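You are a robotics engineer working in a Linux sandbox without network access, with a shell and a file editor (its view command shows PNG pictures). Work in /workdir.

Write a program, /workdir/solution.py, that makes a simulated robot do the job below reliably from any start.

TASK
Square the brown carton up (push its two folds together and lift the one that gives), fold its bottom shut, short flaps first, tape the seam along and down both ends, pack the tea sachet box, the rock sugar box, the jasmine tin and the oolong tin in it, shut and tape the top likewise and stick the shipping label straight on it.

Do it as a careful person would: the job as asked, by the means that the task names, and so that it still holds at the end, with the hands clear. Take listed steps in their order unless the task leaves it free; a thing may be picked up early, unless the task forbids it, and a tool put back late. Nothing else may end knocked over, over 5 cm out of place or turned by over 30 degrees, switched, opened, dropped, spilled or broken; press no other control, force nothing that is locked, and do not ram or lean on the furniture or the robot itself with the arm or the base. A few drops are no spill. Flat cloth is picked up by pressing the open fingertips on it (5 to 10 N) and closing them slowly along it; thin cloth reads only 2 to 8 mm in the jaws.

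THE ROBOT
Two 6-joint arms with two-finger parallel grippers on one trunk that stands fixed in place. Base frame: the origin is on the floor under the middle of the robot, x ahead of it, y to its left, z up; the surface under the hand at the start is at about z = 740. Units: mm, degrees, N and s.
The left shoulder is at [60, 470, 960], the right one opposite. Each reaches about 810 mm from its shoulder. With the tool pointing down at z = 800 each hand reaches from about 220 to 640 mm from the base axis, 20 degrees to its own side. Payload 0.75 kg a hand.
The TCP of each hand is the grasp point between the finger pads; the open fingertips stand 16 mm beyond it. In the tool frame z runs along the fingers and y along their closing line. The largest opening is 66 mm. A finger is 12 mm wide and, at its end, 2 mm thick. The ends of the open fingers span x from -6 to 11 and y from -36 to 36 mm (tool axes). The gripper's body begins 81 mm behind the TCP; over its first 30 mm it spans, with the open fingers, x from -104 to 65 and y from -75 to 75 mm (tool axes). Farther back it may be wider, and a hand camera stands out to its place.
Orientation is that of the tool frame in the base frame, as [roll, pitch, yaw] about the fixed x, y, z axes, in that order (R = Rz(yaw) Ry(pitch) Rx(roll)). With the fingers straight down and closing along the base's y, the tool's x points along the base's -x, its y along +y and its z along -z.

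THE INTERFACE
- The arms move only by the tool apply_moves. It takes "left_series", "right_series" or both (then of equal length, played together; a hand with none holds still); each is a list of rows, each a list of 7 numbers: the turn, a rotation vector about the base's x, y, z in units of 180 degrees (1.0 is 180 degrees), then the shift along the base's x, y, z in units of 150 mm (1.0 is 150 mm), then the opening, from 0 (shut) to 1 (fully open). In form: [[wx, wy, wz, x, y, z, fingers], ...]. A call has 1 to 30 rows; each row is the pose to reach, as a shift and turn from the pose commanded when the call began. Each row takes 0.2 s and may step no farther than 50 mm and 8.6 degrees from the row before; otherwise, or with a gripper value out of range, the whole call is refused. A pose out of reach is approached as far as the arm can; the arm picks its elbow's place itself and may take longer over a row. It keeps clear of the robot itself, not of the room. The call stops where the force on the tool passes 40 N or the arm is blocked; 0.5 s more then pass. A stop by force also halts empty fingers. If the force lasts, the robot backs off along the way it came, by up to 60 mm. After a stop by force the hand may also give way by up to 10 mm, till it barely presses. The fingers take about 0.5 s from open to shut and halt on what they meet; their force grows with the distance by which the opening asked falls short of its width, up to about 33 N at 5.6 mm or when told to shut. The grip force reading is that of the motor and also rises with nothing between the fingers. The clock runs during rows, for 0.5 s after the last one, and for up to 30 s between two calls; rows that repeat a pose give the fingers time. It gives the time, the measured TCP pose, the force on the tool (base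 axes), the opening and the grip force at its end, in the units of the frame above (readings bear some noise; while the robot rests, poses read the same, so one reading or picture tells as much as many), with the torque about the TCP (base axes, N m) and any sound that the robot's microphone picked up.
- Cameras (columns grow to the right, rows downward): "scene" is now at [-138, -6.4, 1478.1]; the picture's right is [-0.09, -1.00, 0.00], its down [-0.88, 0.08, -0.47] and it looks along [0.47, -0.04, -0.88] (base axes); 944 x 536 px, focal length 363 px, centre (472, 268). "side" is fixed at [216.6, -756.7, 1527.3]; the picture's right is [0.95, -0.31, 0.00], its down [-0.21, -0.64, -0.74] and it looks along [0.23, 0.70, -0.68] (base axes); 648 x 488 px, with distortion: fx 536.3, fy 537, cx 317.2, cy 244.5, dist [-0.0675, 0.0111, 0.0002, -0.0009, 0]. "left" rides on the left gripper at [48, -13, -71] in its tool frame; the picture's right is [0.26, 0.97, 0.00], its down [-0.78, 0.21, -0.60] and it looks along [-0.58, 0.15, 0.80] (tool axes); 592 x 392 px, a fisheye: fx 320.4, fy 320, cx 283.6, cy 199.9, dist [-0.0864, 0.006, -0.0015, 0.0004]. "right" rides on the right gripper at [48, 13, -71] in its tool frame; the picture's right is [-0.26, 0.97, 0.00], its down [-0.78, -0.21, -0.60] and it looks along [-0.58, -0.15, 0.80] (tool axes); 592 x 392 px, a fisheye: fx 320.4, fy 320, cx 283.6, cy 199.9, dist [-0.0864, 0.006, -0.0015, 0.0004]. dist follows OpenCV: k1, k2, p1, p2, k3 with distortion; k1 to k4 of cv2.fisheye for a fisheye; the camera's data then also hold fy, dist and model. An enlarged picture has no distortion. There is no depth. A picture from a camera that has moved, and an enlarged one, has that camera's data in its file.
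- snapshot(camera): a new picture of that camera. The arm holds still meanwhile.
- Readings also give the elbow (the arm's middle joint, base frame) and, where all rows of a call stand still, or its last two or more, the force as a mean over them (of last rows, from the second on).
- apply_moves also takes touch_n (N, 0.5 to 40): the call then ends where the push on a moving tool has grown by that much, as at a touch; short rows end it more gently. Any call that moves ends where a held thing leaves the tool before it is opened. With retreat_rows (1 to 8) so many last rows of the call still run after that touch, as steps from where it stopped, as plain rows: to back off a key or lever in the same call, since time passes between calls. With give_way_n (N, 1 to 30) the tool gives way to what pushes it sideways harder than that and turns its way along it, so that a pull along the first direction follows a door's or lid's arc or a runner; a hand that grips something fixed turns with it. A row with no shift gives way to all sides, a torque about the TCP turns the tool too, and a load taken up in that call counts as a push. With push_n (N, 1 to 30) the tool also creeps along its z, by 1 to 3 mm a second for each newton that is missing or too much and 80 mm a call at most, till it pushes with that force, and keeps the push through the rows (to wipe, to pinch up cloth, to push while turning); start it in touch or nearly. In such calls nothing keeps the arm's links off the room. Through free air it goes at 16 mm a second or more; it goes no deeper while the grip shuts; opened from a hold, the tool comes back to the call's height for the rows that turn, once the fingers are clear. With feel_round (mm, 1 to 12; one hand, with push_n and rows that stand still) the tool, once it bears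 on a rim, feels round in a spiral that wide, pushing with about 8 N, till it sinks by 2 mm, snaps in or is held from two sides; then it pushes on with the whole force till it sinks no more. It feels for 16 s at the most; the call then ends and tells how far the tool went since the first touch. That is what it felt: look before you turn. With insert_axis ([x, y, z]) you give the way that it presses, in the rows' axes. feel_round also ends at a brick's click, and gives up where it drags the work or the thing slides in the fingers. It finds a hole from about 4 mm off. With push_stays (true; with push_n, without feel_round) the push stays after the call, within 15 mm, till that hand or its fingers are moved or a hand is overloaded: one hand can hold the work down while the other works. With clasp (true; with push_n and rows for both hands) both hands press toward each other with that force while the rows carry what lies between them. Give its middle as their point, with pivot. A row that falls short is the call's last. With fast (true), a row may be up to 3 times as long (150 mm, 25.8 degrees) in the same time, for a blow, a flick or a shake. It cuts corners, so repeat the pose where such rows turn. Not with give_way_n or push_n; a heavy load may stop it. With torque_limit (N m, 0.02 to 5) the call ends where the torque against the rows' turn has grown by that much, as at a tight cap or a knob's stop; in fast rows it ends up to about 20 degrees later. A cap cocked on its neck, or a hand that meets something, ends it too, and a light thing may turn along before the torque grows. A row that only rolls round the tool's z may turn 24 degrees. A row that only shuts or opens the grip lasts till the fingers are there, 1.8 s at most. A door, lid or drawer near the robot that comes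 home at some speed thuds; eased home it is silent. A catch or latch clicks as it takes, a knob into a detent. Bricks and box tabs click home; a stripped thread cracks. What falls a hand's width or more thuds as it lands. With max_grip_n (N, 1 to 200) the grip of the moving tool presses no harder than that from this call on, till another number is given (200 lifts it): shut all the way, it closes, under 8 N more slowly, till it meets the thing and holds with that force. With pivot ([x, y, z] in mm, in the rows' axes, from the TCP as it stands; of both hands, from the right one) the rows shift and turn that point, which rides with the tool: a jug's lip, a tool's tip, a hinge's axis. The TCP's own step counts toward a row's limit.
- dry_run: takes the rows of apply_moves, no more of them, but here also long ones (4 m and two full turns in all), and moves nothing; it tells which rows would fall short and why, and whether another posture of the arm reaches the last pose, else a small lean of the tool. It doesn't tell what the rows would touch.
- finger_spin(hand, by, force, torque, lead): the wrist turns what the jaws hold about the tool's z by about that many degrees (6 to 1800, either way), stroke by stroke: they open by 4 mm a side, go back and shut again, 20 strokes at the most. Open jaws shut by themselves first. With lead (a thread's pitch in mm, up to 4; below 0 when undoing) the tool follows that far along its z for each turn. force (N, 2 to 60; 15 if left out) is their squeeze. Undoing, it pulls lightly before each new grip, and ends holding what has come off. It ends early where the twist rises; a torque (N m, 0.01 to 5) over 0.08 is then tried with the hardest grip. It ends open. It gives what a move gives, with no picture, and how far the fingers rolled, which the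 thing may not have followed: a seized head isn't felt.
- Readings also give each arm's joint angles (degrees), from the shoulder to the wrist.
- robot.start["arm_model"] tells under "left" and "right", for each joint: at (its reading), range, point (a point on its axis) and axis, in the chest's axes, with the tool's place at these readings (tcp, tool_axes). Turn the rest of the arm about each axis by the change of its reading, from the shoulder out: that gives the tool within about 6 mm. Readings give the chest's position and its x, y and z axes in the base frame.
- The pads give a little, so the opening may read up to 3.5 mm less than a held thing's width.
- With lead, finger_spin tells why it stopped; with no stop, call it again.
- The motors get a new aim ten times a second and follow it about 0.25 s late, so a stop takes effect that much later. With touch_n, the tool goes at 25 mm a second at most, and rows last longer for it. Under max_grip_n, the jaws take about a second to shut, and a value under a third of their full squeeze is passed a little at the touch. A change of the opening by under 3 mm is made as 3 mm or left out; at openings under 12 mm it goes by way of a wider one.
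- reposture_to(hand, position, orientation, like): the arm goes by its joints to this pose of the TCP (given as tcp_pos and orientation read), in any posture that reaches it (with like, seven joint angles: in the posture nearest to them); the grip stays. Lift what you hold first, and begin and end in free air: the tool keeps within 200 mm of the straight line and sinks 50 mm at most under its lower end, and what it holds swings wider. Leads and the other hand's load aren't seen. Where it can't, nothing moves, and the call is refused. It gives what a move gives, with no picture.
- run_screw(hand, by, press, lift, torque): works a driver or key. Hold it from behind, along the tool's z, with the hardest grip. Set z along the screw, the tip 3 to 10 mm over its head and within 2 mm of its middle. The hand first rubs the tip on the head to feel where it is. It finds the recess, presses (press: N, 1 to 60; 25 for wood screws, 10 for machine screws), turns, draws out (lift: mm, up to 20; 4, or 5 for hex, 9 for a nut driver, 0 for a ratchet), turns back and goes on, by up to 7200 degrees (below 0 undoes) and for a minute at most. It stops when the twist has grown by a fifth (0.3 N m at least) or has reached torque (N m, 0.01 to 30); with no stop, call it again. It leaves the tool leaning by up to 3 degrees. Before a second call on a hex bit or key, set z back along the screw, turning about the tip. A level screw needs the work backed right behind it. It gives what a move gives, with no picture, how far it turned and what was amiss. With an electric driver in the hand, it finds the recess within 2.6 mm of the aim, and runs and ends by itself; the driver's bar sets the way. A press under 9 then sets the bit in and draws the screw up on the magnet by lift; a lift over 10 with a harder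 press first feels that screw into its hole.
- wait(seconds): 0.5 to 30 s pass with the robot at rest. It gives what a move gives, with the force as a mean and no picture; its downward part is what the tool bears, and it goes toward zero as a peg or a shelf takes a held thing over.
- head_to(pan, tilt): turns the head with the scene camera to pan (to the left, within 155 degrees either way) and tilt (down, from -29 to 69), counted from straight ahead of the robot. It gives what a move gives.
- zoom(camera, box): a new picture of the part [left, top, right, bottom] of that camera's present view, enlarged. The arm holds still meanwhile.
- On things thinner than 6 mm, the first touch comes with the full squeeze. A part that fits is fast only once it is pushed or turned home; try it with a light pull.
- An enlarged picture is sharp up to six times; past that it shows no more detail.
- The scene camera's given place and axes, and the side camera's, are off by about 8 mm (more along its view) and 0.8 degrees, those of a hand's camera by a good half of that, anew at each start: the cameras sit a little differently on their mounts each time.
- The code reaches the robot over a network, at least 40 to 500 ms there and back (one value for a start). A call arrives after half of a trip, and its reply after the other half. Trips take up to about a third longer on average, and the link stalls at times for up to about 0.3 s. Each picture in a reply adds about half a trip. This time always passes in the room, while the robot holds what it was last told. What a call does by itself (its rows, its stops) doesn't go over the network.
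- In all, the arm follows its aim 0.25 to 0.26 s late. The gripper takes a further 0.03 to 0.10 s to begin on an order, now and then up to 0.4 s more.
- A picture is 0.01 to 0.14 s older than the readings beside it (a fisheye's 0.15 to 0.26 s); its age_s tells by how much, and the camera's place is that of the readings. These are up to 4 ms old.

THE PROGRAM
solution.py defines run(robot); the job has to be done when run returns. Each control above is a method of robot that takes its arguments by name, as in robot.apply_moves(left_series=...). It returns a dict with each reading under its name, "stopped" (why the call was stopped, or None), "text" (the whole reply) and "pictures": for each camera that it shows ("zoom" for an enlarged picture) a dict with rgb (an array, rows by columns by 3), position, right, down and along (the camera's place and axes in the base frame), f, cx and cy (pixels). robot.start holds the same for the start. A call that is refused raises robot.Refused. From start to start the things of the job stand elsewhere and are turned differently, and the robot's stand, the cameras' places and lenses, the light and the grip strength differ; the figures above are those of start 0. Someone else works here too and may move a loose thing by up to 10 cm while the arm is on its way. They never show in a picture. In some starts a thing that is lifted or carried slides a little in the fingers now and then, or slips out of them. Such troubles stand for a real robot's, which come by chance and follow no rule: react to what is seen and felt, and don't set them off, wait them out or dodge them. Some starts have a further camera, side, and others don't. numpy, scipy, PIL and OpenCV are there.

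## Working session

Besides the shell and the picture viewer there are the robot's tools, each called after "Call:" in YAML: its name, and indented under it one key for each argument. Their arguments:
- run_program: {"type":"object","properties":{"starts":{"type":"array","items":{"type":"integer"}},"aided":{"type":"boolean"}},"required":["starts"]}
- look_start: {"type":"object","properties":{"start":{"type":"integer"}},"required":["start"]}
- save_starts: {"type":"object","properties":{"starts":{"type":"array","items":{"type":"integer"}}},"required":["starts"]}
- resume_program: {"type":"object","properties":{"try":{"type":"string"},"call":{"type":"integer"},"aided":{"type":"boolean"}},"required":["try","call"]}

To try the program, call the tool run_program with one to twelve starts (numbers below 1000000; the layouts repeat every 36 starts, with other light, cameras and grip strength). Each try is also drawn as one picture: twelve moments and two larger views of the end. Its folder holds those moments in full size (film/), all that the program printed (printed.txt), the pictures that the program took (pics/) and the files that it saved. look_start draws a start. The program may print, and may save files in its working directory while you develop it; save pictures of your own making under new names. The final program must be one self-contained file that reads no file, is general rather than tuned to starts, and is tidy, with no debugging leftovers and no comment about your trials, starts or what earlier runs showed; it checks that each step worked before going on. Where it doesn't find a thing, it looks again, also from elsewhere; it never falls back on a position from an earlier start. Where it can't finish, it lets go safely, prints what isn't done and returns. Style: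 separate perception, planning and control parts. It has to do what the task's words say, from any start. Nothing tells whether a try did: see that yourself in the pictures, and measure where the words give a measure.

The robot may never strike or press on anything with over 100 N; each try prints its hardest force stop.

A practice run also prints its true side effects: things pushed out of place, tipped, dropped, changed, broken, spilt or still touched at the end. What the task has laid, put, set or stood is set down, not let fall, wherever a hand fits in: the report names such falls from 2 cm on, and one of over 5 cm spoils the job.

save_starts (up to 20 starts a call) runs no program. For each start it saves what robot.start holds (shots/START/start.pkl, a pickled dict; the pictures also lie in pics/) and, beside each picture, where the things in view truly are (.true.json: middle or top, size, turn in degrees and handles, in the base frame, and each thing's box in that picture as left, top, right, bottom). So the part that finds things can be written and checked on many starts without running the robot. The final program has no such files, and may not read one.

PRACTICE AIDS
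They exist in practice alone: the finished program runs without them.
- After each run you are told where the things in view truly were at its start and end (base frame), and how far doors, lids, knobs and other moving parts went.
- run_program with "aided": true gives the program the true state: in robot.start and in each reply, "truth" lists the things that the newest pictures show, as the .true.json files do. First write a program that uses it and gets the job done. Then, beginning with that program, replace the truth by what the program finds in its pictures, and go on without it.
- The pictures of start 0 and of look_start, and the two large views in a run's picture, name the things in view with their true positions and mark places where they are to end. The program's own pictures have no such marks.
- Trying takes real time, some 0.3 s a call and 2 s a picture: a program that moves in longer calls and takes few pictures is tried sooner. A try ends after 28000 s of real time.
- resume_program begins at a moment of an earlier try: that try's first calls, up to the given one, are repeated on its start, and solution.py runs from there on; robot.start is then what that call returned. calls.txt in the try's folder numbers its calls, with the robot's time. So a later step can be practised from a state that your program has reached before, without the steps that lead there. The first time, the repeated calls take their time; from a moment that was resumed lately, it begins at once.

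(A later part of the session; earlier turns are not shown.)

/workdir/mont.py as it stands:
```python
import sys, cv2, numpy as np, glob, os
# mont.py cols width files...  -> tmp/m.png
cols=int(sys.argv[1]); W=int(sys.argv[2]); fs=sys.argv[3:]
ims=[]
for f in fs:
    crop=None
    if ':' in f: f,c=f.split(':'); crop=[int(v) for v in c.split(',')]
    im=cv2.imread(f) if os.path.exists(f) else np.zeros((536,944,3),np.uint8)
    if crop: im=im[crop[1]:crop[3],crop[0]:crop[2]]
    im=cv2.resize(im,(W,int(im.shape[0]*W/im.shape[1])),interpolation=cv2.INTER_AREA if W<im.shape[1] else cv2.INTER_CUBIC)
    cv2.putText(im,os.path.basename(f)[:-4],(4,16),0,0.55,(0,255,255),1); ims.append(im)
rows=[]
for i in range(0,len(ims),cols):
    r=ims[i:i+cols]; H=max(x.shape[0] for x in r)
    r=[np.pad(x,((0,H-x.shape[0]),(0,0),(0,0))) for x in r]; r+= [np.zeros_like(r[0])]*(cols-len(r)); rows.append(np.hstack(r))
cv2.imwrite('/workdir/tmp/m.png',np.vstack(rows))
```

```bash
cd /workdir && grep -h "^==" runs/099_start{2,21,31,13}/log.txt | awk '{print $2, $NF, $(NF-4)}' | tr '\n' ';'; echo; sed -n '/^== 3/,/slant/p' runs/099_start0/log.txt | cut -c1-210; grep -E "^\s+\[(33[0-9]|34[0-4])\]" runs/099_start0/moves.txt | cut -c1-200
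```

```text
0 35 82,;1 38 233,;2 29 378,;3 12 417,;4 11 471,;5 22 605,;6 25 665,;7 17 719,;8 20 854,;9 16 928,;10 24 1057,;11 11 1124,;12 0 1125,;0 34 83,;1 17 174,;2 15 268,;3 11 308,;4 10 365,;5 27 511,;6 20 571,;7 19 627,;8 22 767,;9 13 839,;10 15 958,;11 9 1023,;12 0 1023,;0 35 81,;1 15 153,;2 12 213,;3 10 255,;4 10 311,;5 17 427,;6 21 486,;7 18 539,;8 23 703,;9 13 774,;10 14 896,;11 12 961,;12 0 961,;0 33 83,;1 43 176,;2 24 315,;3 13 355,;4 10 409,;5 34 678,;6 21 737,;7 19 789,;8 19 926,;9 19 1000,;10 14 1120,;11 12 1186,;12 0 1187,;
== 3 stand it bottom up done, ck 302, t 0 cpu 12
  [304] see carton (355,-16,142,-1,-1,-1,-1,-2,917) 0.92/3025 n1 err(-2,-0) y-0.2 FBF:0 LBF:0 RBF:-0
  [317] see carton (355,-16,143,-1,-1,-1,-1,-2,917) 0.77/3680 n3 err(-1,-0) y-0.4 BBF:-1 BW:90 FBF:0 LBF:0 LTF:0 LW:90 RBF:-0 RTF:0 RW:90
  [329] see carton (356,-19,141,99,99,-2,-1,-4,917) 0.90/2930 n1 err(-1,1) y-0.6 FBF:0
  [341] see carton (356,-19,141,99,99,-2,-1,-4,917) 0.76/4140 n3 err(-1,1) y-0.7 BBF:-1 BTF:1 BW:93 FBF:0 FTF:-0 LBF:99 LW:87 RBF:100 RW:87
  [344] TROUBLE a hand was held back @ persist:2126 shut_bottom:2453 check_arrival:2163
  [344]  | l p(404,30,971) miss(-14,-12,-1) r2 F(8,3,1) w5.9 | r p(317,-57,970) miss(4,-0,-1) r1 F(-7,-8,2) w5.9
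  [355] see carton (340,-35,141,94,90,8,10,-4,917) 0.95/2960 n1 err(-1,0) y-1.2 FBF:12 RBF:91 RW:87
  [367] see carton (340,-35,141,94,90,8,10,-4,917) 0.85/4050 n3 err(-1,0) y-1.4 BBF:8 BW:93 FBF:12 LBF:93 LTF:0 LW:87 RBF:91 RTF:0 RW:87
  [379] see carton (320,-63,141,92,93,5,42,-4,917) 0.88/2530 n1 err(-1,1) y-1.2 FBF:43 RBF:95 RW:88
  [392] see carton (320,-63,141,92,93,5,42,-4,917) 0.74/3740 n3 err(-1,1) y-1.2 BBF:5 BTF:0 BW:92 FBF:43 FTF:6 LBF:93 LW:88 RBF:95 RW:88
  [409] see carton (295,-139,110,88,88,91,40,-1,917) 0.72/1785 n1 err(-2,1) y-0.8 BBF:7 BW:90 FBF:41 FTF:5 RBF:94 RTF:1 RW:90
== 4 fold its bottom shut done, ck 409, t 0 cpu 23
  [411] see carton (295,-139,110,88,88,89,40,-1,917) 0.71/1780 n1 err(-2,1) y-0.8 BBF:7 BW:90 FBF:41 FTF:5 RBF:94 RTF:1 RW:90
  [412] place (350,-20,142) wish 0/2 rate 1.00 footing 23 cpu 0
  [424] see carton (295,-140,110,88,88,89,40,-2,917) 0.50/2550 n3 err(-3,1) y-0.5 BBF:7 BW:90 FBF:41 LBF:93 LTF:-1 LW:90 RBF:94 RTF:1 RW:90
  [436] see carton (350,-25,143,91,88,93,40,-3,917) 0.71/2065 n1 err(-2,1) y-0.8 FBF:41 RBF:94
  [455] gauge p(-1,-0,-3) turn(-6,2,1) 0.53/545 true roller err(4,0,2) turn(-1,-0,1)
  [469] see carton (350,-25,143,91,88,93,40,-3,917) 0.71/2985 n3 err(-3,1) y-0.5 BBF:7 BW:92 FBF:41 LBF:93 LTF:-1 LW:88 RBF:94 RW:88
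  [474] see carton (345,-31,143,90,90,90,90,-3,917) 0.75/1815 n1 err(-1,2) y-1.2 BBF:7 BW:92 FBF:90 FTF:10 LBF:94 LTF:-1 LW:88 RBF:94
  [474] slant 150
  [331] travel<begin | l p(436,64,1029) miss(0,1,-2) r0 F(-6,3,-2) w6.8
  [332] begin<approach | l p(435,65,1028) miss(0,0,-1) r0 F(2,-2,1) w6.8
  [335] travel<begin | r p(276,-104,1028) miss(0,-0,-1) r0 F(1,-1,2) w6.8
  [336] begin<approach | r p(276,-104,1028) miss(0,-0,-1) r0 F(-0,-3,-1) w6.8
  [342] shut_bottom<persist | l p(424,55,976) miss(2,-0,-1) r0 F(2,-2,1) w6.8 | r p(287,-94,975) miss(-0,0,0) r0 F(-0,1,2) w6.8
  [343] shut_bottom<persist | l p(409,36,972) miss(-8,-8,2) r2 F(8,-1,1) w6.2 | r p(308,-68,974) miss(3,0,0) r1 F(-4,-6,1) w6.2
  [344] shut_bottom<persist | l p(404,30,971) miss(-14,-12,-1) r2 F(8,3,1) w5.9 | r p(317,-57,970) miss(4,-0,-1) r1 F(-7,-8,2) w5.9
```

```bash
cd /workdir && cat runs/099_start3/sq.txt | cut -c1-110 | sed -n '1,22p;38,60p'; grep -E "^\s+\[(16[0-9]|17[0-9]|23[0-9]|24[0-4]|30[0-9]|31[0-9])\]" runs/099_start3/log.txt | cut -c1-200; python3 mont.py 3 500 runs/099_start3/trouble*.png runs/099_start0/trouble344.png runs/099_start4/trouble561.png runs/099_start18/trouble1031.png
```

```text
[149] close ff0 R19.2/17.6 L14.9 gap391.9 miss1.0 FR(-1,2) FL(1,2)
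[150] close ff0 R17.7/17.6 L11.8 gap390.1 miss1.4 FR(-1,2) FL(1,2)
[151] close ff0 R17.7/17.6 L10.3 gap389.9 miss1.3 FR(-0,2) FL(1,1)
[152] close ff0 R17.6/17.6 L6.9 gap389.9 miss1.3 FR(-0,2) FL(1,1)
[153] close ff0 R17.6/17.6 L5.6 gap390.0 miss1.2 FR(-2,1) FL(2,5)
[154] close ff0 R13.1/14.6 L5.6 gap389.9 miss1.0 FR(-2,2) FL(1,7)
[155] close ff0 R10.5/11.6 L5.6 gap389.3 miss0.6 FR(-2,2) FL(1,7)
[156] close ff0 R7.5/8.6 L5.6 gap389.1 miss0.4 FR(-1,2) FL(2,10)
[157] close ff0 R5.6/5.6 L5.5 gap388.9 miss-0.0 FR(-8,11) FL(2,5)
[158] close ff0 R5.6/2.6 L5.4 gap388.4 miss-0.6 FR(-20,27) FL(1,6)
[159] close ff0 R13.8/16.6 L5.6 gap388.1 miss-0.1 FR(1,-3) FL(1,8)
[160] close ff0 R11.2/12.1 L5.3 gap387.5 miss-0.3 FR(-3,1) FL(1,9)
[161] close ff0 R10.7/12.1 L5.3 gap385.7 miss1.4 FR(-2,1) FL(1,10)
[162] close ff0 R12.0/12.1 L5.2 gap381.7 miss0.8 FR(-3,2) FL(0,9)
[163] close ff0 R12.4/12.1 L5.2 gap377.3 miss-0.1 FR(-1,2) FL(2,10)
[164] close ff0 R11.2/12.1 L5.2 gap374.7 miss0.8 FR(-3,1) FL(1,10)
[165] close ff0 R11.8/12.1 L5.2 gap370.2 miss-0.2 FR(-3,1) FL(0,10)
[166] close ff0 R11.9/12.1 L5.2 gap366.7 miss-0.2 FR(-3,0) FL(1,10)
[167] close ff0 R12.6/12.1 L5.2 gap364.2 miss0.9 FR(-3,0) FL(2,10)
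[168] close ff0 R11.3/12.1 L5.2 gap362.1 miss2.2 FR(-7,2) FL(2,10)
[169] close ff0 R10.3/12.1 L5.2 gap361.8 miss5.3 FR(-13,4) FL(2,11)
[170] push_ ff8 R12.4/12.1 L5.1 gap361.5 miss-0.4 FR(-11,-4) FL(12,10)
[274] close ff0 R17.1/17.6 L9.8 gap389.7 miss0.0 FR(-1,1) FL(0,1)
[275] close ff0 R17.0/17.6 L8.2 gap389.2 miss0.1 FR(1,1) FL(1,1)
[276] close ff0 R16.9/17.6 L5.5 gap389.2 miss0.1 FR(-1,1) FL(1,6)
[277] close ff0 R16.8/17.6 L5.5 gap389.2 miss0.2 FR(-0,2) FL(3,8)
[278] close ff0 R14.1/14.6 L5.5 gap388.9 miss-0.1 FR(-3,2) FL(3,10)
[279] close ff0 R11.1/11.6 L5.5 gap388.9 miss-0.2 FR(-1,1) FL(4,11)
[280] close ff0 R7.8/8.6 L5.5 gap389.0 miss-0.1 FR(-2,3) FL(4,11)
[281] close ff0 R5.7/5.6 L5.5 gap388.5 miss-0.6 FR(-6,7) FL(4,10)
[282] close ff0 R5.4/2.6 L5.3 gap388.4 miss-0.9 FR(-22,28) FL(2,7)
[283] close ff0 R14.0/16.4 L6.2 gap389.3 miss0.3 FR(-1,-2) FL(1,0)
[284] close ff0 R11.1/11.9 L6.4 gap389.2 miss0.2 FR(-3,1) FL(1,-0)
[285] close ff0 R10.9/11.9 L6.6 gap386.8 miss1.3 FR(-2,2) FL(1,0)
[286] close ff0 R12.0/11.9 L6.8 gap382.2 miss0.1 FR(-4,2) FL(0,-0)
[287] close ff0 R11.6/11.9 L6.9 gap378.9 miss0.4 FR(-3,1) FL(1,-0)
[288] close ff0 R12.2/11.9 L7.1 gap374.9 miss-0.1 FR(-3,1) FL(0,1)
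[289] close ff0 R11.4/11.9 L7.2 gap371.5 miss-0.1 FR(-3,1) FL(0,1)
[290] close ff0 R12.2/11.9 L7.3 gap368.2 miss0.2 FR(-2,1) FL(-1,0)
[291] close ff0 R11.6/11.9 L7.3 gap365.4 miss0.9 FR(-3,1) FL(1,0)
[292] close ff0 R11.3/11.9 L7.2 gap363.4 miss1.3 FR(-5,1) FL(2,0)
[293] close ff0 R11.3/11.9 L7.3 gap362.9 miss2.7 FR(-5,1) FL(3,0)
[294] close ff0 R11.3/11.9 L7.1 gap362.6 miss3.9 FR(-7,1) FL(4,-0)
[295] close ff0 R10.4/11.9 L7.1 gap362.1 miss4.7 FR(-9,0) FL(4,-1)
[296] push_ ff8 R13.9/11.9 L5.4 gap361.8 miss-2.8 FR(-8,-3) FL(6,4)
  [174] TROUBLE stopped in row 5 (right hand): the force on the tool passed its limit at 40 N (the readings are from @ persist:2126 square_up:2246 push_folds:2288
  [174]  | l p(432,143,744) miss(0,0,0) r0 F(-1,3,4) w6.9 | r p(315,-210,773) miss(0,0,0) r0 F(-1,-4,2) w6.6
  [232] see carton (376,3,-20,1) 0.77/2780 n3 err(1,1) y-0.9 
  [243] TROUBLE stopped in row 1 (right hand): the force on the tool passed its limit at 45 N (the readings are from @ persist:2126 square_up:2246 push_folds:2275 close_on_folds:2259
  [243]  | l p(418,119,743) miss(0,0,0) r0 F(-3,2,5) w6.6 | r p(280,-257,744) miss(0,0,0) r0 F(-3,-1,9) w6.9
  [300] push h6.5 OK
  [314] see carton (387,23,-21,1) 0.68/1515 n1 err(1,-1) y-0.3 
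  [314] place (375,0,-20) wish 0/1 rate 0.47 footing 77 cpu 4
```

View /workdir/tmp/m.png

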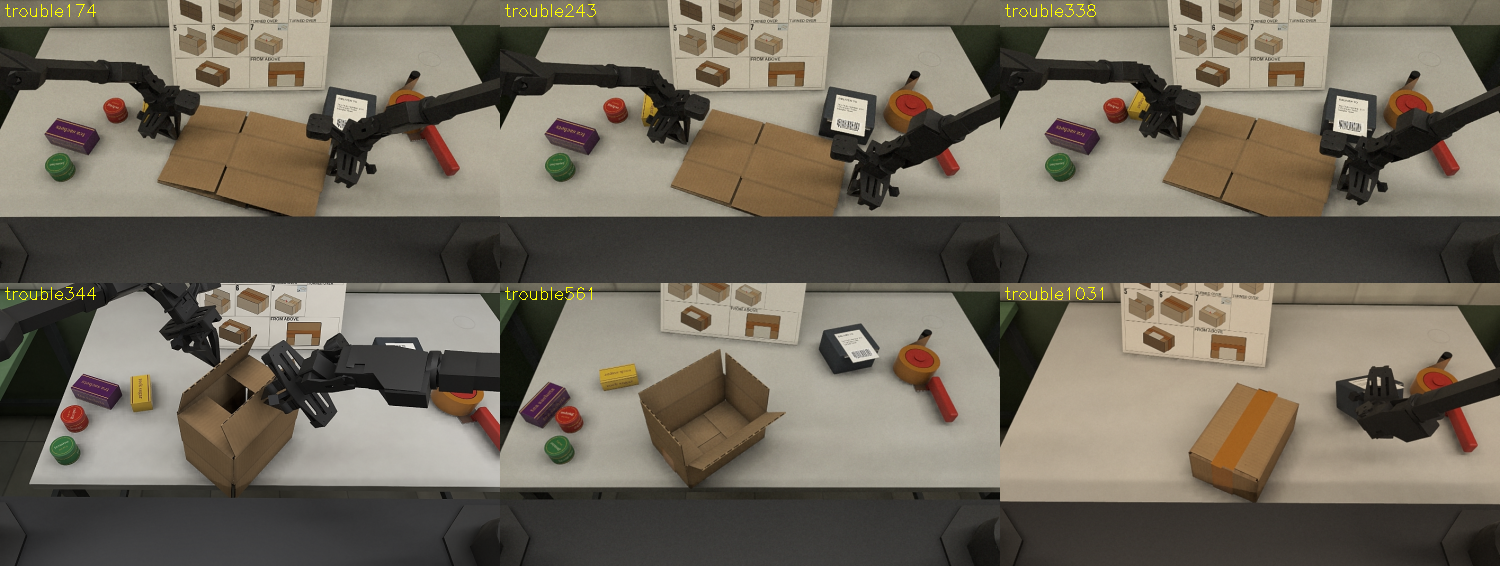

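```bash
cd /workdir && ls && wc -l src/*
```

```text
__pycache__
bld.sh
dev.py
exp
go.sh
last.sh
lg.sh
mk.sh
mk2.sh
mock.py
mont.py
pics
runs
shots
solution.py
src
src_ctx13
src_old
start0
tmp
   202 src/a_geom.py
   274 src/b_control.py
   155 src/c_camera.py
   132 src/d_shapes.py
   154 src/e_fit.py
   267 src/e_seek.py
   154 src/f_room.py
   589 src/g_ways.py
   161 src/h_crew.py
   680 src/i_job.py
   174 src/z_dev.py
  2942 total
```

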